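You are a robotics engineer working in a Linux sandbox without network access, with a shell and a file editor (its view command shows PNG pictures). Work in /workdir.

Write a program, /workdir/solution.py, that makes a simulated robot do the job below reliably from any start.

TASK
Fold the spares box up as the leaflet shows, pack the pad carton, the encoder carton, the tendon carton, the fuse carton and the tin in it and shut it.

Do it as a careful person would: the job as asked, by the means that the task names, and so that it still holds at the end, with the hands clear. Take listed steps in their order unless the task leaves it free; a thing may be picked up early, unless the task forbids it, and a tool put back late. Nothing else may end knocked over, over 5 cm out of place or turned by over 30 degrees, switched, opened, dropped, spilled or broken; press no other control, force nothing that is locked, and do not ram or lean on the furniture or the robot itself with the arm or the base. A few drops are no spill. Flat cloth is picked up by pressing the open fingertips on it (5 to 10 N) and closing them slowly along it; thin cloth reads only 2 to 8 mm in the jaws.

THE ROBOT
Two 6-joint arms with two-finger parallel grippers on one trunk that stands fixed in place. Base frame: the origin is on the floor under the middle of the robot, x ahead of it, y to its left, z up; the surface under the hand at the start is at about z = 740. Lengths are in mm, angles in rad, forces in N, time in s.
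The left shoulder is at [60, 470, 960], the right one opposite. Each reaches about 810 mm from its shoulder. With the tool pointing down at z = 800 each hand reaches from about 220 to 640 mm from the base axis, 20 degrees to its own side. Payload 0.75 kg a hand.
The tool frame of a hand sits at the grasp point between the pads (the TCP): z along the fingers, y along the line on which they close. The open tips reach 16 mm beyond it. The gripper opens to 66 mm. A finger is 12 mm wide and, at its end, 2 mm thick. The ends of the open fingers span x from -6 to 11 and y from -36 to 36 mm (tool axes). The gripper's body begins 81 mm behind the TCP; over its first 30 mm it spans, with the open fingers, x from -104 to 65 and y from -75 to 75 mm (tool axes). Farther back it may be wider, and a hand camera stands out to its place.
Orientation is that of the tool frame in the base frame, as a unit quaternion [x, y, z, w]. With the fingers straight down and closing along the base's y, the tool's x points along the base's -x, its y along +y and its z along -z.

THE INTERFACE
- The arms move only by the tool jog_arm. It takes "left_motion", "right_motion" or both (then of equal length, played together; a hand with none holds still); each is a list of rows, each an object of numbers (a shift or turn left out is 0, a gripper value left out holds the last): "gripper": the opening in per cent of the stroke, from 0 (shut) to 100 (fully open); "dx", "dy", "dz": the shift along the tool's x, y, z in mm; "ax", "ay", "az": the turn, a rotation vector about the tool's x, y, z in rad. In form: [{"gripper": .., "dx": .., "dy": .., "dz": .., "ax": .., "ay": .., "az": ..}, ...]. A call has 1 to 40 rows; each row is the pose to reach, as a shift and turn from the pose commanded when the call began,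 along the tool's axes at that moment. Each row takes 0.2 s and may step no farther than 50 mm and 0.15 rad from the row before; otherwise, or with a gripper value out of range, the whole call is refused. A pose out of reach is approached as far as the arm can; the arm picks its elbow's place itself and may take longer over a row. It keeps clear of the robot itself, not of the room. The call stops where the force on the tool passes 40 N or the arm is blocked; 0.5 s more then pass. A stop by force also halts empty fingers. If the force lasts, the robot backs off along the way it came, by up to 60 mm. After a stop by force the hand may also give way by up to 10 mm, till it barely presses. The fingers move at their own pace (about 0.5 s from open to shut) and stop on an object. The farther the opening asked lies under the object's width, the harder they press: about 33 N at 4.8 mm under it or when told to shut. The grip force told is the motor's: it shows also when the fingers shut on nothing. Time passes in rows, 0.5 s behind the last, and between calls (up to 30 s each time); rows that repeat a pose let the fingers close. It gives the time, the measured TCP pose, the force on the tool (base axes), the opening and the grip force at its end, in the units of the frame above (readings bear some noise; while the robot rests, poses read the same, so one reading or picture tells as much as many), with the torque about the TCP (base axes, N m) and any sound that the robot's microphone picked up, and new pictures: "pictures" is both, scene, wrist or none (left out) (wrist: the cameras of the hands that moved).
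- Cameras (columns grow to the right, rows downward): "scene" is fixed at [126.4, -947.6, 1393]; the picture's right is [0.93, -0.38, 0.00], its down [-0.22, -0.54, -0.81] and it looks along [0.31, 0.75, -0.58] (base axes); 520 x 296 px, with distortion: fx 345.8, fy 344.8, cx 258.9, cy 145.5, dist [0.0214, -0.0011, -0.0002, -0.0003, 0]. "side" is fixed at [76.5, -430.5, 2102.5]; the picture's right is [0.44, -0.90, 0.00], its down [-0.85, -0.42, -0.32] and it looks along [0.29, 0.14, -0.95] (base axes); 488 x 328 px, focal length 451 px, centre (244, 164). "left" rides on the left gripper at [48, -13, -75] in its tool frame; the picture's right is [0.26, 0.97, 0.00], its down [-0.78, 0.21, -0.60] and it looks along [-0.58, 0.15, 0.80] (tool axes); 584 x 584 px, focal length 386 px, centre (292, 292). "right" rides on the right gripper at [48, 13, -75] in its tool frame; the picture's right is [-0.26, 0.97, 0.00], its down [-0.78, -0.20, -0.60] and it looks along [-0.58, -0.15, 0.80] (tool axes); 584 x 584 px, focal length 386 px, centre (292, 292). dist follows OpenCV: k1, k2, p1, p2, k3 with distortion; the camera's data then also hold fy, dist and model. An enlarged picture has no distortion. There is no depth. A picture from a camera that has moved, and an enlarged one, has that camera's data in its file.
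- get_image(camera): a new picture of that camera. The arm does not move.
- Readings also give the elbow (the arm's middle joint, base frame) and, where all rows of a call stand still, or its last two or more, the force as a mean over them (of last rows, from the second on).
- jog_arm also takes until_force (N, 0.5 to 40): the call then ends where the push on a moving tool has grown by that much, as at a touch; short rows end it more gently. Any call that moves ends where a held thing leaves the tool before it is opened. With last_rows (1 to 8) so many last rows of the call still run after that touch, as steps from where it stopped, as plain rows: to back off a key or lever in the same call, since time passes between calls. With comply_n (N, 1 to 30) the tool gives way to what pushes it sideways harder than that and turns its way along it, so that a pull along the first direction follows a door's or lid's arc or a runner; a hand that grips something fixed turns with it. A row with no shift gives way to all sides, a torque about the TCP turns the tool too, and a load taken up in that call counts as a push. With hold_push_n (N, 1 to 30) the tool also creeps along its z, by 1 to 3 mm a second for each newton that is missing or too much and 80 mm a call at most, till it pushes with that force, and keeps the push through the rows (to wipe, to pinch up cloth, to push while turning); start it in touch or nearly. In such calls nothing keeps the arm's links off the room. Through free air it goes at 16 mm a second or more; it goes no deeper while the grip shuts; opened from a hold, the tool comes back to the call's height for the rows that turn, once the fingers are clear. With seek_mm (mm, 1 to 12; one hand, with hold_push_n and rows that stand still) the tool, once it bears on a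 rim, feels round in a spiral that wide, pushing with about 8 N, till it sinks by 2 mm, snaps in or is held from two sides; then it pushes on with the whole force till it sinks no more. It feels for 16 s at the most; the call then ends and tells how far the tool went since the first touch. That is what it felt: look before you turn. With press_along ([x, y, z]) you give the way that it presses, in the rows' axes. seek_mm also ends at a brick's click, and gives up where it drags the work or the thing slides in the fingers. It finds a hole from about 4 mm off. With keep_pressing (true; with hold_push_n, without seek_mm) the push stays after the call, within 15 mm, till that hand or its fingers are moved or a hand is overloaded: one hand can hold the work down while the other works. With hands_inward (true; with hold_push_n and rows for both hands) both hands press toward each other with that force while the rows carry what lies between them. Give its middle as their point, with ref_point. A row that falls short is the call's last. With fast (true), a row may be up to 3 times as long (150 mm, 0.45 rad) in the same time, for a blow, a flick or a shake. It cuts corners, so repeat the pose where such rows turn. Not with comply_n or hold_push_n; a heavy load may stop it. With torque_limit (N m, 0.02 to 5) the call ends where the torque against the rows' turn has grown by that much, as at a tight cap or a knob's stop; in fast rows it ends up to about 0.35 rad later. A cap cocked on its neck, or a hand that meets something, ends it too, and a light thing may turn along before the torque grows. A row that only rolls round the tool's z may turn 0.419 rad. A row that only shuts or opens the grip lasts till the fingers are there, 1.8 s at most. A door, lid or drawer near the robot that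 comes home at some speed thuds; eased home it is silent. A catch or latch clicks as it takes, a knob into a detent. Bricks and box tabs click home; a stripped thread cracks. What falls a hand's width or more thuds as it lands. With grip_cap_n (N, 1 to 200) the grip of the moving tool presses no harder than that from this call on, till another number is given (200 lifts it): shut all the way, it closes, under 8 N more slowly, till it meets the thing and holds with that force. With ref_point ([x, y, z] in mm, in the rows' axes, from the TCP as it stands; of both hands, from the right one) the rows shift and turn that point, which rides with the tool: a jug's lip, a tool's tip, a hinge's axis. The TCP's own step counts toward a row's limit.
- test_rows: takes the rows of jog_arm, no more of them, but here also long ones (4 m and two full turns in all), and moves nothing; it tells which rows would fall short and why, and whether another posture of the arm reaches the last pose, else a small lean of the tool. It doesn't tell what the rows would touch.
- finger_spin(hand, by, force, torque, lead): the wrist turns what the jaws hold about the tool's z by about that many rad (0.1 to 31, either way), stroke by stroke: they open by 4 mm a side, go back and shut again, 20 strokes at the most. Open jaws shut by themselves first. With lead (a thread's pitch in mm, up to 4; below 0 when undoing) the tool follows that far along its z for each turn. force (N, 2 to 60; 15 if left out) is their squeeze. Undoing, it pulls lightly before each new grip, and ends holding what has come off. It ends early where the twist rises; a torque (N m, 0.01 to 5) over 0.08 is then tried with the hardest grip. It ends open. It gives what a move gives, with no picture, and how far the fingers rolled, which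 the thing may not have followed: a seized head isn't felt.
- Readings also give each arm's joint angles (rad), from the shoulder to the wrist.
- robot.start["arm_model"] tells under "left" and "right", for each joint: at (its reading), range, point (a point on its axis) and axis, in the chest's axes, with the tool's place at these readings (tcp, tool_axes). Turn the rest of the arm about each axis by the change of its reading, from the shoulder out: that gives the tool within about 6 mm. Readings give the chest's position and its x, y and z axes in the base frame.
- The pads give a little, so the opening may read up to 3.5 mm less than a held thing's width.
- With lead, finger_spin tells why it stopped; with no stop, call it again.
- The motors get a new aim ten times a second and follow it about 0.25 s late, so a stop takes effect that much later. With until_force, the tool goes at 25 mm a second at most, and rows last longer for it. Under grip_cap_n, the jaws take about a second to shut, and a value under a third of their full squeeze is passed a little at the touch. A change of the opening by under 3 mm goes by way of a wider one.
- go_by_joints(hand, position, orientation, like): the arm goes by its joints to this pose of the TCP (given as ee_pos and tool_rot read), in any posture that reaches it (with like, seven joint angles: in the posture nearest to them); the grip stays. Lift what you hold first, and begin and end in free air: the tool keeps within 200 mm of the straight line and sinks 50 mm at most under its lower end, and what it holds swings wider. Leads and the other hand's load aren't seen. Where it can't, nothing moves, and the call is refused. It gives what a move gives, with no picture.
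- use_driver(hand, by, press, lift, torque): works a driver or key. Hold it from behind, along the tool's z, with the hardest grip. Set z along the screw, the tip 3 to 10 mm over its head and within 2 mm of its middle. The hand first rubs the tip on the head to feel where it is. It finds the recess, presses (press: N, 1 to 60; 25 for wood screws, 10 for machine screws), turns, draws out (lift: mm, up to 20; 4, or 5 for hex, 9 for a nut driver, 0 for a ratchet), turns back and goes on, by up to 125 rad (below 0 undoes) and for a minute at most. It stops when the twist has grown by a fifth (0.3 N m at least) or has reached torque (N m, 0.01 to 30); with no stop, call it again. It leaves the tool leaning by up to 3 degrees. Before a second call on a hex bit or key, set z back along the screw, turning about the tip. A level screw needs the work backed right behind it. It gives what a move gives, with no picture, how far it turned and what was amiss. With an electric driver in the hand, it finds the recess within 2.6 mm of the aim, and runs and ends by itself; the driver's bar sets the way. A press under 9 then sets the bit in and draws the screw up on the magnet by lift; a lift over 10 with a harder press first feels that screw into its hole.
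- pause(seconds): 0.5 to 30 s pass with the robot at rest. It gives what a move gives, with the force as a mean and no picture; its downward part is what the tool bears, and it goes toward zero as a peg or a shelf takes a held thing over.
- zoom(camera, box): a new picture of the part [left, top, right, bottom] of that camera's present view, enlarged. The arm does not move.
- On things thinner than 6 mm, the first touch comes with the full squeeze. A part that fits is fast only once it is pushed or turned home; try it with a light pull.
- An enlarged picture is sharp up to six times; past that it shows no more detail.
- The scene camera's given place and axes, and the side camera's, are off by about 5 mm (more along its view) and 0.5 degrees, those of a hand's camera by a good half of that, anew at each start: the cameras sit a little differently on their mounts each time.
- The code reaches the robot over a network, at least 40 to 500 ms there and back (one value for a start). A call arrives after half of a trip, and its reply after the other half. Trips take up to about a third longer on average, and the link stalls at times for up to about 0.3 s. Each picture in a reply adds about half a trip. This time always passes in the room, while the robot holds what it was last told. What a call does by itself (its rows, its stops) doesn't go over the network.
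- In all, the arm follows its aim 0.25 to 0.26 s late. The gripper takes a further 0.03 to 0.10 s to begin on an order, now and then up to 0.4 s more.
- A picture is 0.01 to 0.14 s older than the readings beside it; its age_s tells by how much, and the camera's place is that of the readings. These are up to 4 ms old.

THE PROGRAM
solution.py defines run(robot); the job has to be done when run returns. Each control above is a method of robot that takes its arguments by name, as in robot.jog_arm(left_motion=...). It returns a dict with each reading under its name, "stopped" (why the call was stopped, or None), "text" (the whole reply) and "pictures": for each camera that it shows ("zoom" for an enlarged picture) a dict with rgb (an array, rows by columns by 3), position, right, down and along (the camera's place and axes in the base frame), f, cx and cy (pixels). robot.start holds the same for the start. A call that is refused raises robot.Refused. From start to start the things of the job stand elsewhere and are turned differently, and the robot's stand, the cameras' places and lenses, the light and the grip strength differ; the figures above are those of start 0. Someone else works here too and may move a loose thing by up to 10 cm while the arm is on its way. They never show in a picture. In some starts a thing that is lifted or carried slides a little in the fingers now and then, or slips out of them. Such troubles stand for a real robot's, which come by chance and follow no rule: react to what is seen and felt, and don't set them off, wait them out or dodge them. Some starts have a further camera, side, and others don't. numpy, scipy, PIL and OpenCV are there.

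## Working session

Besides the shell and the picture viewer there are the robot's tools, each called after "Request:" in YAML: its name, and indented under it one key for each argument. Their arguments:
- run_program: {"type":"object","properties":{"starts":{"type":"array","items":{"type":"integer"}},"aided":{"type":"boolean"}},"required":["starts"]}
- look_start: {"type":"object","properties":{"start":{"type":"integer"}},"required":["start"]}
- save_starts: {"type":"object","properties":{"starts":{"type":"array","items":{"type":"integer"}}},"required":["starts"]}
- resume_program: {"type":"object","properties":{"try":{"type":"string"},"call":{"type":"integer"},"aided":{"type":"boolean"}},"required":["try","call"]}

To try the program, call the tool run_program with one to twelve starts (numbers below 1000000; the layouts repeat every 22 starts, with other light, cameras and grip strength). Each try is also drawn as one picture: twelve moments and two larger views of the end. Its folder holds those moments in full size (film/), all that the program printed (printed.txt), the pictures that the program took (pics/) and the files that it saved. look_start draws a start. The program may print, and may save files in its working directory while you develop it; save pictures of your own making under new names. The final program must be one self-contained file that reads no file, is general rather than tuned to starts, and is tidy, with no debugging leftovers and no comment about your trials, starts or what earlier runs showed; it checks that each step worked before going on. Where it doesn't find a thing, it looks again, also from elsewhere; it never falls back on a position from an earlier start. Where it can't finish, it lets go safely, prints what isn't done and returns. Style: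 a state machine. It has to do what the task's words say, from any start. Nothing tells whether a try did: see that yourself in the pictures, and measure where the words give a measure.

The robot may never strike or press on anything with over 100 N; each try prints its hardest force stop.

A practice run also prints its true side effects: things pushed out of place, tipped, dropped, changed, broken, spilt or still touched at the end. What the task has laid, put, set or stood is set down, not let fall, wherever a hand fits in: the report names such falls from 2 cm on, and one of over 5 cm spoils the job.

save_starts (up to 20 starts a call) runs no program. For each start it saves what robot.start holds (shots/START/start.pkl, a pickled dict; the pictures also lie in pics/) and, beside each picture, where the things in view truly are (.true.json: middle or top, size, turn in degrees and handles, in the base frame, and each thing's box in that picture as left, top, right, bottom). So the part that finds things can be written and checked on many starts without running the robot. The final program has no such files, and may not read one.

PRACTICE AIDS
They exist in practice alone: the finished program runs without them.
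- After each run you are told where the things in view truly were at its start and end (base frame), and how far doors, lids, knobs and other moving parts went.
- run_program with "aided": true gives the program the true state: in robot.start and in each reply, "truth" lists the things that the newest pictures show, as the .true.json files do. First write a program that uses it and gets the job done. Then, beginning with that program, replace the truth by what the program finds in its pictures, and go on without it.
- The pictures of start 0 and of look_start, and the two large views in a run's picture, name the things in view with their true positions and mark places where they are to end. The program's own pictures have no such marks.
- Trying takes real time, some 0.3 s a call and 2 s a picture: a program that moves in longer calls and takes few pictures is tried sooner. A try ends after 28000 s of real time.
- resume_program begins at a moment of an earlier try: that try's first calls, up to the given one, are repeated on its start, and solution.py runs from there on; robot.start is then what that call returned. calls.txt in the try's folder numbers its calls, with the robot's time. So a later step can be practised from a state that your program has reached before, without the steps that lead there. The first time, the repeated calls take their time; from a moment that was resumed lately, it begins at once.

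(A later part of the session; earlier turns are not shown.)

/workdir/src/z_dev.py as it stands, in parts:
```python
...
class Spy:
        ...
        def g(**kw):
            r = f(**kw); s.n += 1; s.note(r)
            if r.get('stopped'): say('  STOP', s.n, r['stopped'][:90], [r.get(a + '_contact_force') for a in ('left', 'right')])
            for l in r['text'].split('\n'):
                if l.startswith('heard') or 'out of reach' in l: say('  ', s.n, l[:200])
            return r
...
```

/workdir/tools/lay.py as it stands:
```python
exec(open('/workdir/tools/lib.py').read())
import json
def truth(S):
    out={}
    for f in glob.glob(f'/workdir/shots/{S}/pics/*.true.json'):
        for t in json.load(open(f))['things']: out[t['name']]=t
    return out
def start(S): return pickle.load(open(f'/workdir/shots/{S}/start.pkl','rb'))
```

```bash
cd /workdir; sed -n 270,520p src/g_moves.py
```

```text
    def fold_ear(self, arm, ear):
        """Takes an ear from above and turns it far in, round its upright crease."""
        _, side, end = ear
        top, start = 150, max(self.angle(ear), 0)

        def at(angle, z, out, pitch, roll):
            hand = hand_pose(((81.4 + out) * side, 127.2 * end, z), vec(0, end * sind(pitch), -cosd(pitch)), X)
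            hinge = turn(Z, np.radians(angle) * side * end, vec(81.4 * side, 83.2 * end, 0))
            return self.tracker.box @ hinge @ hand @ turn(Z, roll)

        way = self.easiest((way, arm, [at(start, 85, 0, *way)] + [at(a, 32, 0, *way) for a in np.linspace(start, top, 5)],
                            abs(way[0] - 5) / 8) for way in itertools.product((5, -5, 12, -12, 20, -20), ROLLS))
        splay = 42 * cosd(self.angle(("side", side))) * cosd(start)
        self.approach(arm, lambda: at(start, 85, splay, *way), 45)
        self.tracker.expect(ear, max(start, 45), 30)
        self.move(arm, [at(start, 32, splay, *way)], speed=70)
        self.follow(arm, [(at(start, 32, splay * share, *way), opening)
                          for share, opening in ((1, 30), (0.7, 15), (0.3, 0), (0, 0), (0, 0))])
        self.check_card(arm)
        self.move(arm, [at(a, 32.5, 0, *way) for a in np.linspace(start, top, 15)], speed=50, free=False)
        self.call("pause", seconds=3)
        self.move(arm, [at(a, 32, 0, *way) for a in np.linspace(top, 90, 5)], speed=50, free=False)
        self.let_go(arm, 25)
        self.tracker.expect(ear, 0.565 * top, 5)
        self.tracker.expect(("side", side), self.angle(("side", side)), 2)

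    def lift_front(self):
        """Takes the tipped-up inner wall in the jaws, creases it, and draws the front wall upright by it."""
        arm, width, lean = self.left, breadth("inner"), 25
        stance = self.stance("inner", lambda s: [s.pose(50, 78, -lean), s.pose(40, 2, -lean), s.holding(34, inner=80),
                                                 s.holding(34, front=45, inner=40), s.holding(34, front=86, inner=5)], [arm])

        def depth():
            return min(24, (width * sind(self.angle("inner")) + 0.25) / cosd(lean))

        def opening_for(angle):
            return deep * np.tan(np.radians(90 - lean - angle)) + CARD * sind(lean + angle)

        def under(angle, opening, out=0.0, lift=0.0):
            tip = (out, lift + CARD / 2) + width * direction(angle) - deep * direction(90 - lean) + CARD / 2 * direction(-lean)
            return stance.pose(*tip, -lean, -opening / 2)

        start, deep = min(self.angle("inner"), 60), depth()
        self.approach(arm, lambda: under(start, 40, 14, 75), 50)
        start, deep = min(self.angle("inner"), 60), depth()
        wide, out = min(STROKE, opening_for(start) + 20), deep * sind(lean) + 6
        self.tracker.expect("inner", 33, 15)
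        self.move(arm, [under(start, wide, out, 14)], wide)
        self.settle(arm, 2.5)
        self.move(arm, [under(start, wide, out, 3), under(start, wide, 2, 2)], speed=30)
        openings = np.linspace(wide, opening_for(start), 4)[1:]
        self.follow(arm, [(under(start, opening, 0, -0.5), opening) for opening in openings]
                    + [(under(start, openings[-1], 0, -0.5), 0)] * 2, grip_cap_n=10)
        self.follow(arm, [(under(a, opening_for(a)), 0) for a in np.r_[np.linspace(start, 90 - lean, 10)[1:], [90 - lean] * 3]],
                    grip_cap_n=200)
        self.check_card(arm)
        self.tracker.expect("front", 40, 12)
        self.move(arm, [stance.holding(width - deep, inner=a) for a in (72, 80)], spin=0.4, free=False)
        self.move(arm, [stance.holding(width - deep, front=86 * k, inner=80 - 75 * k)
                        for k in (0.05, 0.1, 0.2, 0.3, 0.45, 0.6, 0.8, 1)], speed=30, spin=0.3, free=False)
        self.call("pause", seconds=2)
        self.grip(arm, 40)
        self.move(arm, [shifted(arm.aimed, stance.way(35, 35))])
        self.tracker.loosen(4)

    def roll_front(self):
        """Rolls the inner wall over and down between the left jaws; the right hand presses its tabs home."""
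        arm, most = self.left, 46
        front, curl = self.angle("front"), self.angle("rim") + self.angle("inner")

        def straddle(stance, front, curl, push=0.0):
            rim = np.interp(front + curl, [225, 270], [8, 75])
            inner = on_panel("inner", 37, front=front, rim=rim, inner=curl - rim) - (86.6, 0)
            outer = vec(CARD / 2 + 21 * cosd(front) / sind(max(front, 10)), 22)
            lean = np.clip(-slope(outer - inner), 0, most)
            opening = (outer - inner) @ direction(-lean) if lean < most else (inner[1] - outer[1]) / sind(most)
            opening = min(STROKE, opening + np.interp(front + curl, [190, 228], [10, 0]))
            return stance.pose(*inner, -lean, opening / 2), opening, -Z * push

        def squeeze(stance, z, opening, pitch, told=None):
            hand = turn(stance.way(1, 0), np.radians(pitch), stance.point(0, z)) @ stance.pose(CARD / 2 - opening / 2, z)
            return hand, opening if told is None else told, -Z * 2

        def outside(stance):
            hand = straddle(stance, front - 14, curl - 10)[0]
            return shifted(hand, Z * 25 - hand[:3, 2] * 30)

        stance = Stance(self.tracker, "front", arm, 0, 0)
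        self.approach(arm, lambda: outside(stance), STROKE)
        front, curl = self.angle("front"), self.angle("rim") + self.angle("inner")
        for crease, angle, spread in (("front", 80, 15), ("rim", 40, 25), ("inner", 90, 25)):
            self.tracker.expect(crease, angle, spread)
        self.move(arm, [straddle(stance, front - 14, curl - 10)[0]], speed=70)
        self.follow(arm, [straddle(stance, a, curl) for a in np.linspace(front - 8, 80, 8)]
                    + [straddle(stance, 80, c, np.interp(c, [60, 100], [0, 3])) for c in np.arange(curl + 5, 131, 5)])
        self.unhold(self.right)
        self.follow(arm, [straddle(stance, a, c, 3) for a, c in zip(np.linspace(81, 86, 5), np.linspace(134, 150, 5))])
        self.follow(arm, [squeeze(stance, *step) for step in ((20, 29, 3), (17, 26, 6), (14, 24, 10), (12, 22, 14),
                                                              (11, 18, 17), (10, 14, 20))])
        self.follow(arm, [squeeze(stance, 9, 10, 20, 6)] * 4, grip_cap_n=12)
        arm.busy = True
        self.press_rim()
        self.follow(arm, [squeeze(stance, 10, opening, 20)[:2] for opening in (16, 24, 32, 40, 40)], grip_cap_n=200)
        self.move(arm, [squeeze(stance, 80, 40, 0)[0]], speed=80)
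        arm.busy = False
        self.tracker.loosen(8)

    def press_rim(self):
        arm, clicks = self.right, self.clicks

        def at(z, lean, roll):
            return self.leaning((-58 - max(z - 72, 0) / 2, 84, z), -X, lean, roll)

        way = self.easiest((way, arm, [at(107, *way), at(54, *way)], 25 - way[0])
                           for way in itertools.product((25, 21, 17), (-np.pi / 2, np.pi / 2)))
        self.fly(arm, at(107, *way), 0)
        self.move(arm, [at(72, *way)], speed=60)
        self.settle(arm)
        self.follow(arm, [(at(z, *way), 0) for z in (65, 61, 59, 57)])
        for force in (5, 9, 13):
            if self.clicks < clicks + 2:
                self.follow(arm, [(at(54, *way), 0, -Z * force)] * 4)
        self.follow(arm, [(at(z, *way), 0) for z in (56, 60, 66)])
        self.move(arm, [at(110, *way)])
        self.rest(arm)
        if self.clicks >= clicks + 2:
            for crease, angle in (("front", 89.5), ("rim", 78), ("inner", 102)):
                self.tracker.expect(crease, angle, 2)
            for name in SIDES:
                self.tracker.expect(name, 88.7, 1)
                self.tracker.expect(("ear", name[1], 1), 89.6, 1)

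    # ---- the lid

    def elevation(self):
        """The angle at which the lid's far crease stands over the table, seen from the back wall's foot."""
        y, z = on_panel("lid", breadth("lid"), -CARD / 2, back=self.angle("back"), lid=self.angle("lid"))
        return slope((-86.7 - y, z - CARD / 2))

    def raise_back(self):
        """Creases the back wall by swinging the lid up on its flap; it sags again when let go."""
        left, right = self.left, self.right
        wall = self.stance("front", lambda s: [s.pose(-3.4, 90), s.pose(-3.4, 33)], [left])
        self.approach(left, lambda: wall.pose(-3.4, 90), 36)
        self.move(left, [wall.pose(-3.4, 35)])
        self.grip(left, 0)
        left.busy = True
        low, bend = self.elevation(), np.clip(self.angle("flap") + 5, 60, 75)
        up = [(back, bend - 0.3 * back) for back in np.linspace(low, 70, 8)]
        flap = self.stance("flap", lambda s: [s.holding(22, back=b, flap=f) for b, f in up[::3] + up[-1:]], [right])

        def before(distance):
            return flap.holding(22 + distance, back=low, flap=bend)

        self.approach(right, lambda: before(55), 30)
        self.tracker.expect("back", 22, 10)
        self.move(right, [before(0)], speed=70)
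        self.grip(right, 0)
        self.check_card(right)
        self.move(right, [flap.holding(22, back=b, flap=f) for b, f in up], speed=70, free=False)
        self.call("pause", seconds=2)
        self.move(right, [flap.holding(22, back=b, flap=f) for b, f in ((55, 52), (40, 58), (26, 60))], speed=70, free=False)
        self.grip(right, 50)
        self.move(right, [flap.holding(75, back=26, flap=60)])
        self.let_go(left, 36)
        left.busy = False
        self.tracker.expect("lid", 2, 3)
        self.tracker.expect("flap", 60, 4)

    def lift_lid(self):
        """Shovels the lid up and well over with the right hand, while the left keeps the box from sliding away."""
        left, right = self.left, self.right
        wall = self.stance("front", lambda s: [s.pose(25, 80, -40), s.pose(4, 40, -40)], [left])
        self.approach(left, lambda: wall.pose(25, 80, -40), 0)
        self.move(left, [wall.pose(15, 42, -40), wall.pose(4, 40, -40)], speed=50)
        left.busy = True

        def upper_finger(stance, point, lean, opening=STROKE):
            return stance.pose(-86.7 - point[0], point[1], -lean, opening / 2), opening

        def under(stance, back, below=0.0):
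            lean = np.interp(back, [15, 40], [42, 50])
            end = on_panel("lid", breadth("lid"), back=back)
            point = end + 20 * direction(lean - 90) - (11 + below) * direction(lean)
            return upper_finger(stance, point, lean, np.interp(back, [35, 70], [0, STROKE]))

        def behind(stance, lid, reach=55, below=0.0, back=90):
            return upper_finger(stance, on_panel("lid", reach, below, back=back, lid=lid), np.interp(lid, [30, 57], [50, 41]))[0]

        stance = self.stance("back", lambda s: [under(s, back)[0] for back in (self.elevation(), 55, 86)] + [behind(s, 57)], [right])
        self.approach(right, lambda: shifted(under(stance, self.elevation(), 12)[0], stance.way(35, 50)), 0)
        start = self.elevation()
        self.move(right, [under(stance, start, 12)[0]])
        self.tracker.expect("back", 50, 25)
        self.tracker.expect("lid", 20, 20)
        right.busy = True
        self.follow(right, [under(stance, back) for back in np.linspace(start, 86, 24)])
        self.move(right, [behind(stance, 0, 120, 4, 88), behind(stance, 0, 53, 2)], speed=60, free=False)
        self.move(right, [behind(stance, lid) for lid in (8, 16, 24, 32, 40, 46, 52, 57)], speed=30, free=False)
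        self.move(left, [wall.pose(45, 60, -40), wall.pose(55, 150, -40)])
        left.busy = False
        self.tracker.expect("back", 90, 1.5)
        self.tracker.expect("lid", 54, 5)
        self.tracker.loosen(6)

    def tuck_flap(self):
        """Pushes the flap toward the lid's hinge with shut fingers, and leads it down behind the front wall."""
        arm, lean, reach = self.left, -42, 19

        def touching(stance, lid, flap, off=0.0):
            y, z = on_panel("flap", reach, off + 1.5, back=90, lid=lid, flap=flap)
            return stance.pose(y - 86.6, z, lean)

        def pushing(lid, flap, force):
            point = on_panel("flap", reach, back=90, lid=lid, flap=flap)
            return touching(stance, lid, flap), 0, stance.way(*unit(HINGE - point)) * force

        def now():
            return self.angle("back") + self.angle("lid") - 90, self.angle("flap")

        stance = self.stance("front", lambda s: [touching(s, *now(), 35), touching(s, 62, 120), touching(s, 80, 120)], [arm])
        self.approach(arm, lambda: touching(stance, *now(), 35), 0)
        lid, flap = now()
        self.tracker.expect("lid", 75, 12)
        self.tracker.expect("flap", 85, 15)
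        self.move(arm, [touching(stance, lid, flap, 10)], speed=60)
        self.settle(arm)
        self.move(arm, [touching(stance, lid, flap), touching(stance, lid + 5, flap + 3)], speed=25, free=False)
        self.follow(arm, [pushing(lid + 6, a, np.interp(a, [flap, 110], [0.5, 3])) for a in np.linspace(flap + 6, 120, 14)])
        self.follow(arm, [pushing(a, 120, 3) for a in np.linspace(lid + 7, 80, 12)])
        self.move(arm, [shifted(arm.pose, stance.way(25, 6))], speed=25, free=False)
        self.move(arm, [stance.pose(35, 130, lean)])
        self.tracker.loosen(5)

    def press_lid(self):
        arm = self.left
        stance = self.stance("front", lambda s: [s.pose(-37, 115, -10), s.pose(-37, 53, -10)], [arm])
        self.fly(arm, stance.pose(-37, 115, -10), 0)
        self.move(arm, [stance.pose(-37, 58, -10)], speed=40, free=False)
        self.follow(arm, [(stance.pose(-37, 53.5, -10), 0, -Z * force) for force in (0, 1) + (2,) * 16])
        arm.busy = True
        self.tracker.expect("back", 88, 2)
        self.tracker.expect("lid", 92, 4)
        self.tracker.expect("flap", 90, 1)
        if self.right.busy:
            self.move(self.right, [shifted(self.right.aimed, stance.way(-d, d)) for d in (40, 95)])
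            self.right.busy = False
        self.unhold(arm)
        self.tracker.loosen(6)
```

```bash
cd /workdir; cat src/h_carry.py src/i_job.py
```

```text
# ---------------------------------------------------------------- carrying the cartons and the tin

LEANS = (0, 10, -10, 20, -20, 28, -28, 36, -36, 43, -43, 49, -49)


class Grasp:
    """A hand on an item: turned by `spin` from across its width, and leaning round its jaws' line."""

    def __init__(self, arm, item, spin, lean):
        self.arm, self.item, self.spin = arm, item, np.radians(spin)
        self.width = item.size[0 if spin % 180 else 1]
        self.wide = min(STROKE, self.width + 22)
        self.hand = on_table((0, 0, self.spin), 11.5 - TABLE) @ hand_pose((0, 0, 0), -Z, Y) @ turn(Y, np.radians(lean)) @ pose(6 * Z)
        self.cost = abs(lean) / 15

    def at(self, place, height):
        return on_table(place, height) @ self.hand

    def descent(self, place):
        return [self.at(place, height) for height in (0, 35, 70)]


class Carrying(Folding):
    """Finds the loose things, sets them aside, and lays them in the box."""

    def in_box(self, item):
        """The item's outline in the box frame."""
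        return carry(np.linalg.inv(self.tracker.box), item.points())

    def lay(self, item, place):
        item.place = place
        item.base = CARD * self.table.footprint([self.tracker.box])[self.table.cells(place)] * (np.abs(self.in_box(item)[:, 1]).max() < 200)

    def spot(self, item, views):
        """Looks for an item all over the table; tells whether the views show it."""
        def allowed(places):
            fresh = [np.linalg.norm(places - place[:2], axis=-1) > 30 for place in item.refuted]
            return np.all([self.table.holds(places, 5)] + fresh, axis=0)

        place, quality = item.find(views, (480, -40), 400, 4, allowed)
        if quality > 0.4:
            self.lay(item, place)
        return quality > 0.4

    def look(self, arm):
        """Also notices things that someone has moved."""
        view = super().look(arm)
        for item in self.items:
            if item.place is not None and not item.packed and item.share(view, item.colour(view), item.place) < 0.2:
                place, quality = item.find([view], item.place[:2], 110, 5, lambda places: self.table.holds(places, 5))
                if quality > 0.75:
                    self.lay(item, place)
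                elif item.share(view, view.bare, item.place) > 0.9:
                    item.place = None
        return view

    def search(self, item):
        """Looks for an item from the scene's camera, then from more and more places of both hands."""
        item.place = None
        views = [self.view()]
        for arm in (self.left, self.right) * 3:
            self.make_way(arm)
            for centre in self.random.permutation([(330, 180), (560, 180), (450, -60)] if arm is self.left else [(500, -120), (450, -380)]):
                for q in self.viewpoints(arm, [vec(*centre, TABLE)], 12, (330, 430))[:1]:
                    self.fly(arm, arm.fk(q), margin=40)
                    views.append(self.view(arm))
                    if self.spot(item, views[-1:]):
                        return
            if self.spot(item, views):
                return
        raise Trouble(f"the {item.name} is nowhere to be seen")

    def sight(self, arm, item):
        """Corrects an item's place by a picture from where the hand is; tells by how far it was off."""
        view, guess = self.view(arm), item.place
        place, _ = item.find([view], guess[:2], 110, 3)
        place, quality = item.find([view], place[:2], 8, 1.2)
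        if quality < 0.5:
            item.refuted.append(guess)
            item.place = None
            raise Trouble(f"the {item.name} is not where it was")
        item.refuted = []
        place[2] = guess[2] + (0 if item.round else wrap(2 * (place[2] - guess[2])) / 2)
        self.lay(item, place)
        return np.abs((place - guess) * (1, 1, 60)).max()

    def grasps(self, item):
        """The ways in which an item can be picked up where it lies, with their costs, the easiest first."""
        spins = range(0, 360, 15) if item.round else (0, 180) if item.size[0] > 56 else (0, 90, 180, 270)
        found = []
        for arm in (self.left, self.right):
            obstacles = self.obstacles(arm, item, planning=True)
            for spin, lean in itertools.product(spins, LEANS):
                grasp = Grasp(arm, item, spin, lean)
                poses = grasp.descent(item.place)
                cost = arm.strain(poses) + grasp.cost + 2 * (grasp.width > 52)
                if cost < 30:
                    room = min(gap(hand, hand_blocks(grasp.wide), obstacles) for hand in poses[::2])
                    found += [(cost + cramp(room, 12), grasp)] * int(room > 1)
        return sorted(found, key=lambda entry: entry[0])

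    def packing(self, item, box):
        """The easiest way (cost, grasp, place) to lay an item in its slot with the jaws across the box, if any."""
        plans, heading = [], np.arctan2(box[1, 0], box[0, 0])
        for cost, grasp in self.grasps(item):
            for jaws in (np.pi / 2, -np.pi / 2):
                yaw = jaws - grasp.spin
                if item.round or abs(np.sin(yaw - item.slot[2])) < 0.1:
                    place = vec(*carry(box, (*item.slot[:2], 0))[:2], heading + yaw)
                    plans.append((cost + grasp.arm.strain(grasp.descent(place)), grasp, place))
        return sorted((plan for plan in plans if plan[0] < 30), key=lambda plan: plan[0])[:12]

    def pack_plan(self, item):
        plans = []
        for cost, grasp, place in self.packing(item, self.tracker.box):
            obstacles = self.obstacles(grasp.arm, item, planning=True)
            room = min(gap(grasp.at(place, height), hand_blocks(grasp.width + 6), obstacles) for height in (CARD, 30))
            plans += [(cost + cramp(room, 8), grasp, place)] * int(room > -4)
        return min(plans, key=lambda plan: plan[0], default=None)

    def park_plan(self, item, zone):
        """The easiest way (cost, grasp, place) to set an item outside the zone, where it can be packed from."""
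        table, here = self.table, item.place
        others = table.paint([each.points() for each in self.items if each is not item and each.place is not None])
        room = table.room(zone | cv2.dilate(others, kernel(7)))
        spots = table.GRID[::3, ::3][room[::3, ::3] >= item.size[1] / 2 + 5][:, :2]
        grasps, plans = self.grasps(item), []
        for arm in (self.left, self.right):
            far = np.linalg.norm(spots - arm.shoulder[:2], axis=1)
            toll = (np.maximum(np.abs(far - 440) - 70, 0) / 45) ** 2 + np.linalg.norm(spots - here[:2], axis=1) / 250
            toll += np.maximum(item.radius + 12 - room[table.cells(spots)], 0) / 12
            chosen = []
            for i in np.argsort(toll):
                if len(chosen) < 8 and all(np.linalg.norm(spots[i] - spots[k]) > 35 for k in chosen):
                    chosen.append(i)
            for cost, grasp in [entry for entry in grasps if entry[1].arm is arm][:5]:
                for i, twist in itertools.product(chosen, np.radians(np.arange(-180, 180, 20))):
                    place = vec(*spots[i], here[2] + twist)
                    edge = room[table.cells(item.points(place))].min()
                    if edge >= 5:
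                        total = cost + toll[i] + abs(twist) / 2 + arm.strain([grasp.at(place, 0)]) + cramp(edge)
                        plans += [(total, grasp, place)] * int(total < 60)
        best, station = None, on_table(self.station("lid"))
        for cost, grasp, place in sorted(plans, key=lambda plan: plan[0])[:120]:
            if best is None or cost < best[0] - 2:
                obstacles = self.obstacles(grasp.arm, item, planning=True)
                cost += grasp.arm.strain(grasp.descent(place)) / 10
                cost += cramp(min(gap(grasp.at(place, h), hand_blocks(grasp.wide), obstacles) for h in (0, 45)), 12)
                item.place = place
                onward = self.packing(item, station)
                item.place = here
                cost += onward[0][0] / 4 if onward else 25
                best = (cost, grasp, place) if cost < (best[0] if best else np.inf) else best
        return best

    def transfer(self, grasp, place, into_box):
        """Picks an item up and sets it down at the place, unless a close look shows that it has moved."""
        arm, item = grasp.arm, grasp.item
        self.make_way(arm)
        self.fly(arm, grasp.at(item.place, item.base + 65), grasp.wide)
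        if self.sight(arm, item) > 14:
            return
        self.move(arm, [grasp.at(item.place, item.base + 28)])
        self.settle(arm)
        if self.sight(arm, item) > 8:
            self.lift(arm, 40)
            return
        self.move(arm, [grasp.at(item.place, item.base)], speed=60)
        self.grip(arm, 0, grip_cap_n=200)
        self.check_load(grasp)
        arm.load = carry(np.linalg.inv(grasp.hand), np.vstack([item.top, item.top * (1, 1, 0)]))
        self.move(arm, [grasp.at(item.place, 32)], speed=80)
        item.place, base = None, CARD * into_box
        self.fly(arm, grasp.at(place, 68 if into_box else 32), margin=11)
        self.check_load(grasp)
        self.settle(arm, 2)
        self.move(arm, [grasp.at(place, 26 if into_box else 10)], speed=70)
        self.settle(arm)
        self.move(arm, [grasp.at(place, base + 0.5)], speed=30)
        self.check_load(grasp)
        arm.load, item.place, item.base, item.packed = None, place, base, into_box
        self.grip(arm, min(STROKE, arm.width + (8 if into_box else 18)))
        self.lift(arm, 70)

    @staticmethod
    def check_load(grasp):
        if not -7 < grasp.arm.width - grasp.width < 8:
            grasp.arm.load = None
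            raise Trouble(f"the {grasp.item.name} is not in the jaws")
# ---------------------------------------------------------------- the job

class GiveUp(Exception):
    """A step has failed too often."""


class Job(Carrying):
    """The state machine. Each state checks whether its step is done and, if not, works on it; it gives the next state."""

    STEPS = {
        "get_ready": "finding the blank and the things", "fold_sides": "the side walls", "fold_ears": "the ears",
        "fold_front": "the front wall", "fold_lid_flaps": "the lid's wings and flap", "fold_back": "the back wall",
        "pack": "the packing", "shut": "shutting the lid",
    }

    def __init__(self, robot):
        super().__init__(robot)
        self.state = "get_ready"
        self.tries = collections.Counter()

    def run(self):
        lost = False
        try:
            while self.state:
                try:
                    if lost:
                        self.recover()
                    lost = False
                    self.state = getattr(self, self.state)()
                except Trouble as trouble:
                    print(f"Trouble with {self.STEPS[self.state]}: {trouble}.")
                    self.attempt(self.state, 10)
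                    lost = True
            print("The box is folded, packed and shut.")
        except GiveUp:
            steps = list(self.STEPS.values())[list(self.STEPS).index(self.state):]
            print("Not done: " + "; ".join(steps) + ".")
        try:
            self.withdraw()
        except Trouble as trouble:
            print(f"The hands could not be drawn clear: {trouble}.")

    def attempt(self, step, limit):
        self.tries[step] += 1
        if self.tries[step] > limit:
            raise GiveUp

    def withdraw(self):
        """Sets down what a hand carries, lets go of the card, and takes both hands up and away."""
        for arm in (self.left, self.right):
            if arm.told is None:
                self.anchor(arm)
            if arm.load is not None:
                height = carry(arm.pose, arm.load)[:, 2].min() - TABLE
                with contextlib.suppress(Trouble):
                    self.move(arm, [shifted(arm.pose, -Z * height)], speed=30, free=False, until_force=12)
                arm.load = None
            if clearance(arm.pose, hand_blocks(arm.width), self.obstacles(arm)) < 30:
                here = arm.pose
                self.follow(arm, [(here, min(STROKE, arm.width + 20 * (not arm.busy or arm.width > 1)))] * 3, grip_cap_n=200)
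                for way in (Z * 70 - here[:3, 2] * 30, -here[:3, 2] * 80, Z * 50):
                    if arm.ik(shifted(here, way)) is not None:
                        self.move(arm, [shifted(here, way)], speed=70)
                        break
            arm.busy = False
        for arm in (self.left, self.right):
            self.rest(arm, margin=40)

    def recover(self):
        self.withdraw()
        if self.state != "get_ready":
            self.survey()

    # ---- where the box is worked on

    def station(self, work):
        """The place at which the arms reach all they need to, and the fingers find the table beside the blank."""
        least, front = {"near side": (385, 152), "tray": (360, 100), "lid": (374, 142)}[work]
        return vec(max(least, self.table.front + front), min(-42, self.table.end - 228), 0)

    def misplaced(self, station):
        off = self.tracker.place - station
        return not (-12 < off[0] < 22 and -30 < off[1] < 14 and abs(off[2]) < 0.16)

    def zone(self, station):
        """The cells that the blank and the fingers beside it need, here, at the stations and on the way."""
        boxes = [blend(self.tracker.box, on_table(station), share) for share in np.linspace(0, 1, 9)]
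        stations = [on_table(self.station(work)) for work in ("tray", "lid")]
        apron = [carry(box, [(-30, 190, 0), (30, 190, 0), (20, 228, 0), (-20, 228, 0)]) for box in stations]
        return self.table.footprint(boxes + stations) | self.table.paint(apron)

    def find_items(self):
        for item in self.items:
            if item.place is None:
                self.attempt(("search", item.name), 6)
                self.release()
                self.search(item)

    def clear_table(self, station):
        """Sets aside one thing that is in the way; tells whether there was one."""
        self.find_items()
        zone = self.zone(station)
        near = cv2.dilate(zone, kernel(5))
        blocking = [item for item in self.items if not item.packed and near[self.table.cells(item.points())].any()]
        for item in sorted(blocking, key=lambda item: (self.grasps(item) + [(np.inf,)])[0][0]):
            for margin in (13, 9):
                plan = self.park_plan(item, cv2.dilate(zone, kernel(margin)))
                if plan:
                    self.attempt(("park", item.name), 8)
                    self.release()
                    self.transfer(*plan[1:], False)
                    return True
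        return False

    def bring(self, station):
        """Does one move toward having the box at the station; tells whether one was needed."""
        if self.clear_table(station):
            return True
        if not self.misplaced(station) or self.tries[self.state, "slide"] > 3:
            return False
        self.tries[self.state, "slide"] += 1
        self.release()
        self.inspect(self.slide(station))
        return True

    def release(self):
        for arm in (self.left, self.right):
            self.unhold(arm)

    def crease(self, name, least, stand, overfold=None):
        """Does one move toward a panel resting at `least` degrees; tells whether one was needed."""
        angle = self.angle(name)
        if angle >= least - 2.5 * self.tries[name, "over"]:
            return False
        self.attempt(name, 10)
        if angle < 30:
            arm = self.tip_up([name])
        elif angle < 57 or not overfold:
            arm = self.stand(name, stand)
        else:
            arm = self.overfold(name, overfold)
            self.tries[name, "over"] += 1
        self.inspect(arm)
        return True

    # ---- the states

    def get_ready(self):
        views = self.calibrate()
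        for item in self.items:
            self.spot(item, views)
        return "fold_sides"

    def fold_sides(self):
        station = self.station("near side" if self.angle(("side", -1)) < 40 else "tray")
        if max(map(self.angle, SIDES)) < 40:
            if self.clear_table(station):
                return self.state
            if max(map(self.angle, SIDES)) > 5:
                self.crease(max(SIDES, key=self.angle), 40, 135)
            else:
                self.attempt("first side", 6)
                self.inspect(self.tip_up(SIDES))
            return self.state
        if self.bring(station) or any(self.crease(side, 81, 135, 148) for side in SIDES):
            return self.state
        return "fold_ears"

    def fold_ears(self):
        ears = [ear for ear in EARS if self.angle(ear) < 78 - 4 * self.tries[ear]]
        if not ears:
            self.unhold(self.right)
            return "fold_front"
        if self.bring(self.station("tray")):
            return self.state
        arm, helper = (self.left, self.right) if ears[0][2] > 0 else (self.right, self.left)
        self.unhold(arm)
        if not helper.busy:
            self.hold(helper, -122 * ears[0][2], 20, 7)
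        self.attempt(ears[0], 4)
        self.fold_ear(arm, ears[0])
        self.inspect(arm)
        return self.state

    def fold_front(self):
        if self.angle("front") > 85 and self.angle("rim") + self.angle("inner") > 168:
            return "fold_lid_flaps"
        if self.bring(self.station("tray")):
            return self.state
        if self.angle("front") < 20 and self.angle("inner") < 17:
            self.attempt("inner", 6)
            self.tip_up(["inner"], [self.left])
        else:
            self.attempt("front", 7)
            if not self.right.busy:
                self.hold(self.right, -38, 16, 8)
            if self.angle("front") < 20:
                self.lift_front()
            else:
                self.roll_front()
        self.inspect(self.left)
        return self.state

    def fold_lid_flaps(self):
        if (self.bring(self.station("lid")) or any(self.crease(wing, 87, 120, 162) for wing in WINGS)
                or self.crease("flap", 50, 105)):
            return self.state
        return "fold_back"

    def fold_back(self):
        if self.elevation() > 14:
            return "pack"
        if not self.bring(self.station("lid")):
            self.attempt("back", 4)
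            self.raise_back()
            self.inspect(self.right)
        return self.state

    def pack(self):
        waiting = [item for item in self.items if not item.packed]
        if not waiting:
            return "shut" if self.check_contents() else self.state
        self.find_items()
        zone = cv2.dilate(self.zone(self.tracker.place), kernel(7))
        for into_box, item in itertools.product((True, False), waiting):
            plan = self.pack_plan(item) if into_box else self.park_plan(item, zone)
            if plan:
                self.attempt(("pack", item.name), 8)
                self.transfer(*plan[1:], into_box)
                return self.state
        raise Trouble("no hand can take " + " or ".join("the " + item.name for item in waiting))

    def check_contents(self):
        """Looks into the box; tells whether all the things lie in it."""
        arm = self.left
        self.make_way(arm)
        self.tracker.loosen(6)
        steep = [q for q in self.viewpoints(arm, [self.tracker.box[:3, 3]], 60, (230, 300))
                 if np.linalg.norm((arm.fk(q) @ self.cameras[arm.name].mount - self.tracker.box)[:2, 3]) < 75]
        self.vantage(arm, steep, 0.2)
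        view = self.look(arm)
        for item in self.items:
            item.place, quality = item.find([view], self.tracker.place[:2], 70, 2)
            if quality < 0.4:
                item.place, item.packed = None, False
        return all(item.packed for item in self.items)

    def shut(self):
        lid = self.angle("back") + self.angle("lid")
        if lid > 173 - 2 * self.tries["press"] and not self.right.busy:
            return None
        if lid > 164:
            self.attempt("press", 4)
            self.press_lid()
        elif self.right.busy:
            self.attempt("tuck", 6)
            self.tuck_flap()
        elif self.elevation() < 12:
            return "fold_back"
        else:
            self.attempt("lift", 4)
            self.lift_lid()
        self.inspect(self.left)
        return self.state


def run(robot):
    Job(robot).run()
```

```bash
cd /workdir; cat ex/a.py; cat tools/s.sh; cat > ex/a.py <<'E'
VERBOSE=('lift_front','roll_front','tip_up')
STOP_AT = lambda g: g.tries[g.state] > 0 or g.tries['front']>3
E
./b ex/a.py 067_start14 317
```

```text
STOP_AT = lambda g: g.state not in ('get_ready', 'fold_sides', 'fold_ears') or g.tries[g.state] > 2
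#!/bin/bash
# s.sh RUN START [from-call] [to-call]
awk -v a=${3:-0} -v b=${4:-99999} '{ n=($1 ~ /^[0-9]+$/)?$1:(($2 ~ /^[0-9]+$/)?$2:n); if (n>=a && n<=b) print }' /workdir/runs/$1*_start$2/say.txt | grep -v "sight.* off [0-9] " | sed 's/  */ /g; s/mis=\[0\] //; s/fold_//; s/\[ /[/g; s/ \]/]/g' | cut -c1-${W:-170}
2248 lines
```

Request:
resume_program:
  try: "067_start14"
  call: 317
  aided: true

```text
start 14: the program ran to its end; ended at 738 s after 70 calls; force stops 0; side effects: none; picture: runs/069_start14/film.png
truly, at the start (base frame, mm): spares box middle [352.0, -164.0, 741.0], turned -176.0 degrees; pad carton middle [352.0, 107.0, 749.0], turned 105.0 degrees; spares box inside top [352.0, -166.0, 743.0], turned -176.0 degrees; encoder carton middle [333.0, 206.0, 750.0], turned 29.0 degrees; tendon carton middle [562.0, 183.0, 749.0], turned -138.0 degrees; fuse carton middle [433.0, 133.0, 749.0], turned 119.0 degrees; tin middle [636.0, 120.0, 749.0], turned 178.0 degrees; spares box right side middle [245.0, -172.0, 741.0], turned to -0.0 degrees (shut 90.0, open 0.0); spares box front wall middle [343.0, -52.0, 741.0], turned to -0.0 degrees (shut 90.0, open 0.0); spares box right front ear middle [237.0, -60.0, 741.0], turned to -0.0 degrees (shut 90.0, open 0.0); spares box wall top middle [341.0, -23.0, 741.0], turned to -0.0 degrees (shut 90.0, open 0.0); spares box back wall middle [361.0, -276.0, 741.0], turned to -0.0 degrees (shut 90.0, open 0.0); spares box left side middle [459.0, -155.0, 741.0], turned to -0.0 degrees (shut 90.0, open 0.0); spares box inner wall middle [339.0, 5.0, 741.0], turned to -0.0 degrees (shut 90.0, open 0.0); spares box right back ear middle [254.0, -284.0, 741.0], turned to 0.0 degrees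 (shut 90.0, open 0.0); spares box left front ear middle [450.0, -43.0, 741.0], turned to -0.0 degrees (shut 90.0, open 0.0)
truly, at the end (base frame, mm): spares box middle [354.0, -40.0, 741.0], turned -179.0 degrees; pad carton middle [450.0, 230.0, 749.0], turned 102.0 degrees; spares box inside top [354.0, -41.0, 743.0], turned -179.0 degrees; encoder carton middle [359.0, 249.0, 750.0], turned 9.0 degrees; tendon carton middle [562.0, 183.0, 749.0], turned -138.0 degrees; fuse carton middle [526.0, 249.0, 749.0], turned 131.0 degrees; tin middle [636.0, 120.0, 749.0], turned 178.0 degrees; spares box right front ear middle [296.0, 45.0, 772.0], turned to 86.2 degrees (shut 90.0, open 0.0); spares box inner wall middle [352.0, 97.0, 804.0], turned to 32.3 degrees (shut 90.0, open 0.0); spares box right side middle [268.0, -41.0, 767.0], turned to 79.7 degrees (shut 90.0, open 0.0); spares box wall top middle [352.0, 88.0, 777.0], turned to 1.4 degrees (shut 90.0, open 0.0); spares box front wall middle [353.0, 66.0, 758.0], turned to 41.0 degrees (shut 90.0, open 0.0); spares box left front ear middle [410.0, 47.0, 772.0], turned to 85.3 degrees (shut 90.0, open 0.0); spares box left side middle [440.0, -38.0, 767.0], turned to 80.0 degrees (shut 90.0, open 0.0); spares box right back ear middle [298.0, -126.0, 772.0], turned to 85.8 degrees (shut 90.0, open 0.0); spares box left back ear middle [414.0, -124.0, 772.0], turned to 85.4 degrees (shut 90.0, open 0.0)
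truly, parts that move: spares box right side turns from 90 (shut) to 0 (open) degrees: -0 at the start, -0 to 139.1 on the way, 79.7 at the end; spares box front wall turns from 90 (shut) to 0 (open) degrees: -0 at the start, -0.2 to 79.8 on the way, 41 at the end; spares box right front ear turns from 90 (shut) to 0 (open) degrees: -0 at the start, -9.3 to 150.4 on the way, 86.2 at the end; spares box wall top turns from 90 (shut) to 0 (open) degrees: -0 at the start, -1.8 to 10.9 on the way, 1.4 at the end; spares box back wall turns from 90 (shut) to 0 (open) degrees: -0 at the start, -0.9 to 1.5 on the way, 0 at the end; spares box left side turns from 90 (shut) to 0 (open) degrees: -0 at the start, -0 to 140.8 on the way, 80 at the end; spares box inner wall turns from 90 (shut) to 0 (open) degrees: -0 at the start, -0 to 68.3 on the way, 32.3 at the end; spares box right back ear turns from 90 (shut) to 0 (open) degrees: 0 at the start, -9.2 to 150.6 on the way, 85.8 at the end
Trouble with the front wall: the box does not look as it should.
```

```bash
cd /workdir; W=220 tools/s.sh 069 14; ls runs/069_start14 runs/069_start14/pics
```

```text
317 t=588 front tip_up ['inner'] [<<run_path>.Arm object at 0x7fa08a1256a0>]
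 stance l inner 0 0 41
 318 r free at [-38.9 -363. 220.9] d [-1. -1.9 0.9] w=0.0/0 g=23.9 | s+=82 s-=80 e++=85 e-+=86 e+-=86 e--=86 [355.0, -40.0, 742.0] 0
 319 l free at [-0.6 163.9 77.5] d [-0.6 -0.6 -0.] w=65.7/66 g=0.1 | s+=82 s-=80 e++=85 e-+=86 e+-=86 [355.0, -40.0, 742.0] 0
 320 look l box [355.7 -39. 0.7] err [0.7 1. -0.3] s+=83 e++=88(85) e+-=86 s-=84(80) e-+=86 e--=87
 321 l free at [-0.1 165.1 9.5] d [-0.1 0.6 -1.1] w=65.7/66 g=0.0 | s+=82 s-=80 e++=85 e-+=86 e+-=86 [355.0, -40.0, 742.0] 0
 322 l at [-1.2 166.9 -1.3] d [-1.2 2.5 -2.5] w=65.6/66 g=0.0 | s+=82 s-=80 e++=85 e-+=86 e+-=86 [355.0, -40.0, 742.0] 0
 323 l at [-1.3 168.3 -1.4] d [-1.3 5.8 -2.7] w=57.8/57 g=2.4 | s+=82 s-=80 e++=85 e-+=86 e+-=86 [355.0, -38.0, 742.0] 0
 324 l at [-1.7 167. 3.9] d [-1.7 -0.8 -3.3] w=53.3/43 g=10.9 | s+=82 s-=80 inner=7 rim=5 e++=85 e-+=86 e+-=86 [354.0, -37.0, 741.0] 0
 325 l at [-1.5 159.7 17.6] d [-1.5 -1. -4.7] w=51.5/43 g=4.8 | s+=83 s-=80 inner=36 rim=11 e++=102 e-+=86 e+-=86 e--=86 [354.0, -37.0, 741.0] 0
 326 l at [0.4 164. 38.2] d [0.4 -0.4 -1.5] w=59.4/60 g=0.0 | s+=80 s-=80 inner=14 e++=86 e-+=86 e+-=86 [355.0, -39.0, 742.0] 0
 327 l free at [2. 172.7 77.2] d [2. 0.4 -0.3] w=65.7/66 g=0.2 | s+=80 s-=80 inner=14 e++=86 e-+=86 e+-=86 [355.0, -39.0, 742.0] 0
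 329 look l box [358. -38.1 0.8] err [3. 0.9 -0.2] inner=17(14) s+=81 e++=88(86) e+-=86 s-=83(80) e-+=86 e--=87
329 t=614 front tip_up ['inner'] [<<run_path>.Arm object at 0x7fa08a1256a0>]
 stance l inner 0 0 41
 330 l free at [-1. 162.4 77.5] d [-1. -1.2 0.] w=65.7/66 g=0.1 | s+=80 s-=80 inner=14 e++=86 e-+=86 e+-=86 [355.0, -39.0, 742.0] 0
 331 look l box [355.7 -38.5 0.7] err [0.7 0.5 -0.3] inner=17(14) s+=81 e++=88(86) e+-=86 s-=83(80) e-+=86 e--=87
 332 l free at [-1.4 163.7 11.5] d [-1.4 0.1 -1.] w=65.7/66 g=0.0 | s+=80 s-=80 inner=14 e++=86 e-+=86 e+-=86 [355.0, -39.0, 742.0] 0
 333 l free at [-1.1 163.4 11.1] d [-1.1 -0.2 -1.4] w=65.7/66 g=0.1 | s+=80 s-=80 inner=14 e++=86 e-+=86 e+-=86 [355.0, -39.0, 742.0] 0
 334 l free at [1.2 161.8 13.3] d [1.2 -1.8 0.8] w=65.7/66 g=0.1 | s+=80 s-=80 inner=14 e++=86 e-+=86 e+-=86 [355.0, -39.0, 742.0] 0
 335 l free at [-0.7 164.6 10.7] d [-0.7 0.9 -1.8] w=65.7/66 g=0.1 | s+=80 s-=80 inner=14 e++=86 e-+=86 e+-=86 [355.0, -39.0, 742.0] 0
 336 l at [-2.4 166.6 0.2] d [-2.4 3. -2.8] w=65.6/66 g=0.0 | s+=80 s-=80 inner=14 e++=85 e-+=86 e+-=86 [355.0, -39.0, 742.0] 0
 337 l at [-3.2 164.6 0.1] d [-3.2 3. -2.9] w=58.1/57 g=2.1 | s+=80 s-=80 inner=14 e++=85 e-+=86 e+-=85 [355.0, -37.0, 742.0] 0
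 338 l at [-3.2 162.9 5.7] d [-3.2 -0.8 -3.2] w=54.7/42 g=8.1 | s+=80 s-=80 inner=25 rim=4 e++=85 e-+=86 e+-=85 [355.0, -36.0, 742.0] 0
 339 l at [-2.8 155.8 17.9] d [-2.8 -0.2 -3.6] w=50.4/42 g=4.5 | s+=80 s-=80 inner=53 rim=10 e++=85 e-+=86 e+-=85 e--=86 [355.0, -36.0, 741.0] 0
 340 l at [1.3 160.6 37.5] d [1.3 0.5 -1.9] w=58.7/58 g=0.0 | s+=80 s-=80 inner=25 e++=85 e-+=86 e+-=85 [355.0, -38.0, 742.0] 0
 341 l free at [0.5 169.6 78.] d [0.5 1. 0.5] w=65.6/66 g=0.1 | s+=80 s-=80 inner=25 e++=85 e-+=86 e+-=85 [355.0, -38.0, 742.0] 0
 343 look l box [356.2 -37.4 0.7] err [1.2 0.6 -0.3] inner=27(25) s+=81 e++=88(85) e+-=86 s-=83(80) e-+=86 e--=87
343 t=637 front hold right -38 16 8
348 t=648 front lift_front
 stance l inner 0 0 
 349 l free at [-1.4 173.9 85.6] d [-1.4 -1. 0.6] w=49.6/50 g=0.0 | s+=80 s-=80 inner=25 e++=85 e+-=85 e--=86 [355.0, -38.0, 741.0] 0
 350 look l box [355.7 -37.4 0.9] err [0.7 0.6 -0.1] inner=28(25) s+=81 e++=88(85) e+-=86 s-=83(80) e-+=86 e--=87
 351 l free at [-0.6 177.9 20.9] d [-0.6 1.1 -3.4] w=40.9/40 g=0.1 | s+=80 s-=80 inner=25 e++=85 e+-=85 e--=86 [355.0, -38.0, 741.0] 0
 352 l free at [-0. 177.1 25.7] d [-0. 0.4 1.5] w=40.9/40 g=0.2 | s+=80 s-=80 inner=25 e++=85 e+-=85 e--=86 [355.0, -38.0, 741.0] 0
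 353 l free at [0. 162.7 14.2] d [0. 0.1 2.] w=40.9/40 g=0.1 | s+=80 s-=80 inner=25 e++=85 e+-=85 e--=86 [355.0, -38.0, 741.0] 0
 354 l at [-0.5 171.3 5.6] d [-0.5 1.6 0.1] w=16.4/0 g=7.8 | s+=80 s-=80 inner=24 e++=85 e+-=85 e--=86 [355.0, -38.0, 741.0] 0
 355 l at [0.8 154.7 28.6] d [0.8 -0.3 4.6] w=2.1/0 g=31.4 | s+=80 s-=80 inner=52 rim=10 e++=85 e+-=85 e--=86 [355.0, -39.0, 741.0] 0
 356 l at [1.3 147.5 29.] d [1.3 -1.3 3.] w=2.1/0 g=31.1 | s-=80 inner=68 rim=10 e++=85 e-+=86 e+-=85 e--=86 [355.0, -39.0, 741.0] 0
 357 l at [1.3 93.4 85.3] d [1.3 3.3 1.2] w=2.1/0 g=30.8 | s-=80 inner=14 front=80 e++=87 e-+=87 e+-=85 e--=86 [354.0, -39.0, 741.0] 0
 359 l at [0.9 91.7 85.5] d [0.9 1.5 1.5] w=40.2/40 g=0.3 | s-=80 inner=31 front=61 e++=85 e-+=86 e+-=85 e--=86 [354.0, -39.0, 741.0] 0
 360 l free at [0.4 125.7 120.4] d [0.4 0.5 1.4] w=40.0/40 g=0.0 | s+=80 s-=80 inner=32 front=41 e++=85 e+-=85 e--=86 [354.0, -39.0, 741.0] 0
 362 look l mis=[36] box [357.5 -38.9 0.7] err [3.5 0.1 -0.3] front=40 inner=36(32) s+=81 e++=88(85) e+-=86 s-=81 e-+=86 e--=87
362 t=675 front roll_front
 363 l free at [0.6 203.4 83.7] d [0.6 0.2 2.5] w=65.7/66 g=0.0 | s+=80 s-=80 inner=32 front=41 e-+=86 e+-=85 e--=86 [354.0, -39.0, 741.0] 0
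 364 look l mis=[5247] box [353.6 -39. 0.] err [-0.4 0. -1.] front=40 inner=35(32) s+=80 e++=88 e+-=86 s-=81 e-+=86 e--=87
 TROUBLE 364 roll_front the box does not look as it should
364 t=680 front withdraw
368 t=690 front survey
 374 look srl mis=[828, 144, 1863] box [358.5 -38.8 1.] err [4.5 1.2 -0.] front=39(41) inner=38(32) s+=81 e++=88(85) e+-=92 s-=80 e-+=84~6(86) e--=90
 381 look srl mis=[783, 0, 0] box [358.2 -39.1 0.8] err [4.2 0.9 -0.2] front=39(41) inner=39(32) s+=80 e++=87(85) e+-=90 s-=80 e-+=89~5(86) e--=88~12(86)
 383 look r box [358.2 -39. 0.8] err [4.2 1. -0.2] front=39 inner=39(32) s+=80 e++=87 e+-=90(85) s-=80 e-+=89~5 e--=88~12(86)
 385 look r box [358.2 -39. 0.8] err [4.2 1. -0.2] front=39 inner=39 s+=80 e++=87(85) e+-=90(85) s-=80 e-+=89~5(86) e--=85~3
 387 look r mis=[216] box [358.3 -39. 0.8] err [4.3 1. -0.2] front=39(41) inner=40(32) s+=81 e++=87(85) e+-=90(85) s-=80 e-+=89~5(86) e--=85~3
END 387 front t=738 real=246 cpu=17 box [358.3 -39. 0.8] err [4.3 1. -0.2] front=39(41) inner=40(32) s+=81 e++=87(85) e+-=90(85) s-=80 e-+=89~5(86) e--=85~3
runs/069_start14:
calls.txt
film
film.png
log.pkl
pics
printed.txt
say.txt
snap_317_fold_front.pkl
snap_329_fold_front.pkl
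snap_343_fold_front.pkl
snap_362_fold_front.pkl
snap_387_fold_front.pkl
solution.py

runs/069_start14/pics:
367_left.json
367_left.png
376_left.json
376_left.png
378_left.json
378_left.png
391_left.json
391_left.png
398_left.json
398_left.png
411_left.json
411_left.png
413_left.json
413_left.png
418_scene.json
418_scene.png
420_right.json
420_right.png
423_left.json
423_left.png
424_scene.json
424_scene.png
427_right.json
427_right.png
430_left.json
430_left.png
432_right.json
432_right.png
434_right.json
434_right.png
436_right.json
436_right.png
```

View /workdir/runs/069_start14/pics/413_left.png

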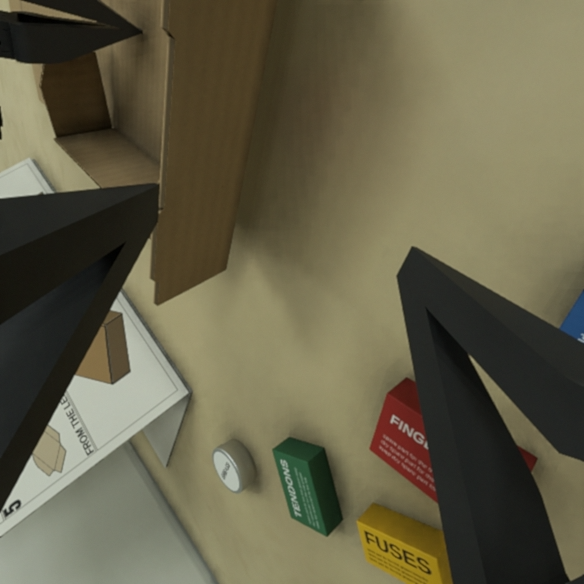

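```bash
cd /workdir; ls tools; head -c 600 runs/069_start14/pics/413_left.json; echo; grep -n -i "get_image" runs/069_start14/calls.txt | tail -20; sed -n 1,60p tools/dry.py
```

```text
cal.py
cal2.py
dry.py
dryall.sh
fake.py
ffit.py
geo.py
id.py
kfit.py
kin.py
lag.py
lay.py
lean.py
lib.py
m2.py
maps.py
mos.py
ov.py
plot.py
rect.py
rl.py
s.sh
say.py
side.py
sl.sh
stiff.py
stiff2.py
sub.py
summ.py
t1.py
t_find.py
tipchk.py
tips.py
tv.py
txt.py
vis0.py
{"position": [300.7, 216.6, 896.8], "right": [-0.2155, 0.699, -0.6817], "down": [0.7998, 0.5269, 0.2875], "along": [0.5602, -0.4833, -0.6727], "f": 386.3, "cx": 292.0, "cy": 292.0, "age_s": 0.039}
295:295 537.0 s get_image
304:304 557.5 s get_image
306:306 561.9 s get_image
315:315 584.9 s get_image
320:320 594.6 s get_image
329:329 614.1 s get_image
331:331 617.5 s get_image
343:343 637.4 s get_image
350:350 650.9 s get_image
362:362 675.4 s get_image
364:364 679.5 s get_image
369:369 690.2 s get_image
371:371 697.9 s get_image
374:374 707.6 s get_image
375:375 709.6 s get_image
378:378 716.6 s get_image
381:381 723.4 s get_image
383:383 731.1 s get_image
385:385 734.2 s get_image
387:387 737.7 s get_image
# kinematic dry run: dry.py [-v] layouts...
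exec(open('/workdir/tools/lay.py').read())
import traceback
V='-v' in sys.argv
class Fake:
    class Refused(Exception): pass
    def __init__(s,S): s.start=start(S)
class Dry(Job):
    rows=0; worst=0
    def note(g,*a):
        if V: print('  ',*a)
    def call(g,*a,**k): return {}
    def anchor(g,arm): arm.told=arm.tcp
    def play(g,arm,track,free=True,**o):
        arm.force=20; arm.told=arm.tcp; g.rows+=len(track)+2.5; arm.goal,arm.opening,_=track[-1]; arm.motors=arm.goal.copy(); arm.width=max(arm.opening,2)
    def check_card(g,arm): pass
    def check_load(g,grasp): grasp.arm.width=grasp.width
    def look(g,arm):
        g.rows+=12; k=g.tracker; k.reset(k.BOX,k.x[k.BOX],WANTED[k.BOX]/2)
        for c in ('front','rim','inner'):
            if g.angle('rim')>30: k.expect('front',89.5,1); k.expect('rim',78,1); k.expect('inner',102,1)
        if g.op=='tuck_flap': k.expect('lid',80,1)
    def sight(g,arm,item): g.rows+=12; return 0
    def survey(g): pass
    def check_contents(g): return True
    def easiest(g,plans):
        plans=list(plans); c=super().easiest(plans); p=[p for p in plans if p[0] is c][0]; st=p[1].strain(p[2]); room=min(gap(h,BODY,g.obstacles(p[1],planning=True)) for h in p[2])
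        s=c[0] if isinstance(c,tuple) else c
        t=f"{g.op} {p[1].name[0]} {(s.crease,s.station,round(s.roll)) if isinstance(s,Stance) else ''} {c[1] if isinstance(c,tuple) else ''} strain {st:.1f} room {room:.0f}"
        g.note(t)
        if st>4.5 or room<7 or (g.op=='tip_up' and c[1]<38): g.odd.append(t)
        return c
    def transfer(g,gr,pl,into):
        item=gr.item; c=gr.arm.strain([gr.at(item.place,0)])+gr.arm.strain([gr.at(pl,0)]); t=f"{item.name[:3]} {gr.arm.name[0]} lean {gr.cost*15:.0f} {np.round(item.place[:2])}->{np.round(pl[:2])} cost {c:.0f}"; g.note(t); g.moves+=1
        if c>12: g.odd.append(t)
        super().transfer(gr,pl,into)
    def get_ready(g):
        st=g.robot.start; T=g.T; t=T['spares box']; k=g.tracker; k.reset(k.PLACE,(*t['centre'][:2],wrap(np.radians(t['yaw']+180))),(1,1,.005)); k.reset(k.RIG,0,np.r_[[1e-4]*12,[.1,.1,.1,1e-4,1e-4,1e-4]*2,[6,6,6,.008,.008,.008]])
        v=g.view(picture=st['pictures']['scene']); k.fit([v],False); g.table.note(v,k.box)
        for a in (g.left,g.right):
            try: g.table.note(g.view(a,st['pictures'][a.name]),k.box)
            except Trouble: pass
        k.fix_rig()
        for it in g.items: g.lay(it,vec(*T[it.name]['centre'][:2],np.radians(T[it.name]['yaw'])))
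        for a in (g.right,g.left): g.rest(a,margin=60)
        return 'fold_sides'
def _op(name):
    def f(g,*a,**k): g.op=name; return getattr(Job,name)(g,*a,**k)
    return f
for n in 'hold tip_up stand overfold slide fold_ear lift_front roll_front raise_back lift_lid tuck_flap press_lid'.split(): setattr(Dry,n,_op(n))
for S in [int(a) for a in sys.argv[1:] if a!='-v'] or range(22):
    g=Dry(Fake(S)); g.T=truth(S); g.odd=[]; g.moves=0; g.op=''; t0=time.time(); print('==',S,end=' ')
    try: g.run()
    except Exception: print(traceback.format_exc()[-700:])
    print(f'   t={g.rows/5:.0f} cpu={time.time()-t0:.0f} moves={g.moves}',' ; '.join(g.odd))
```

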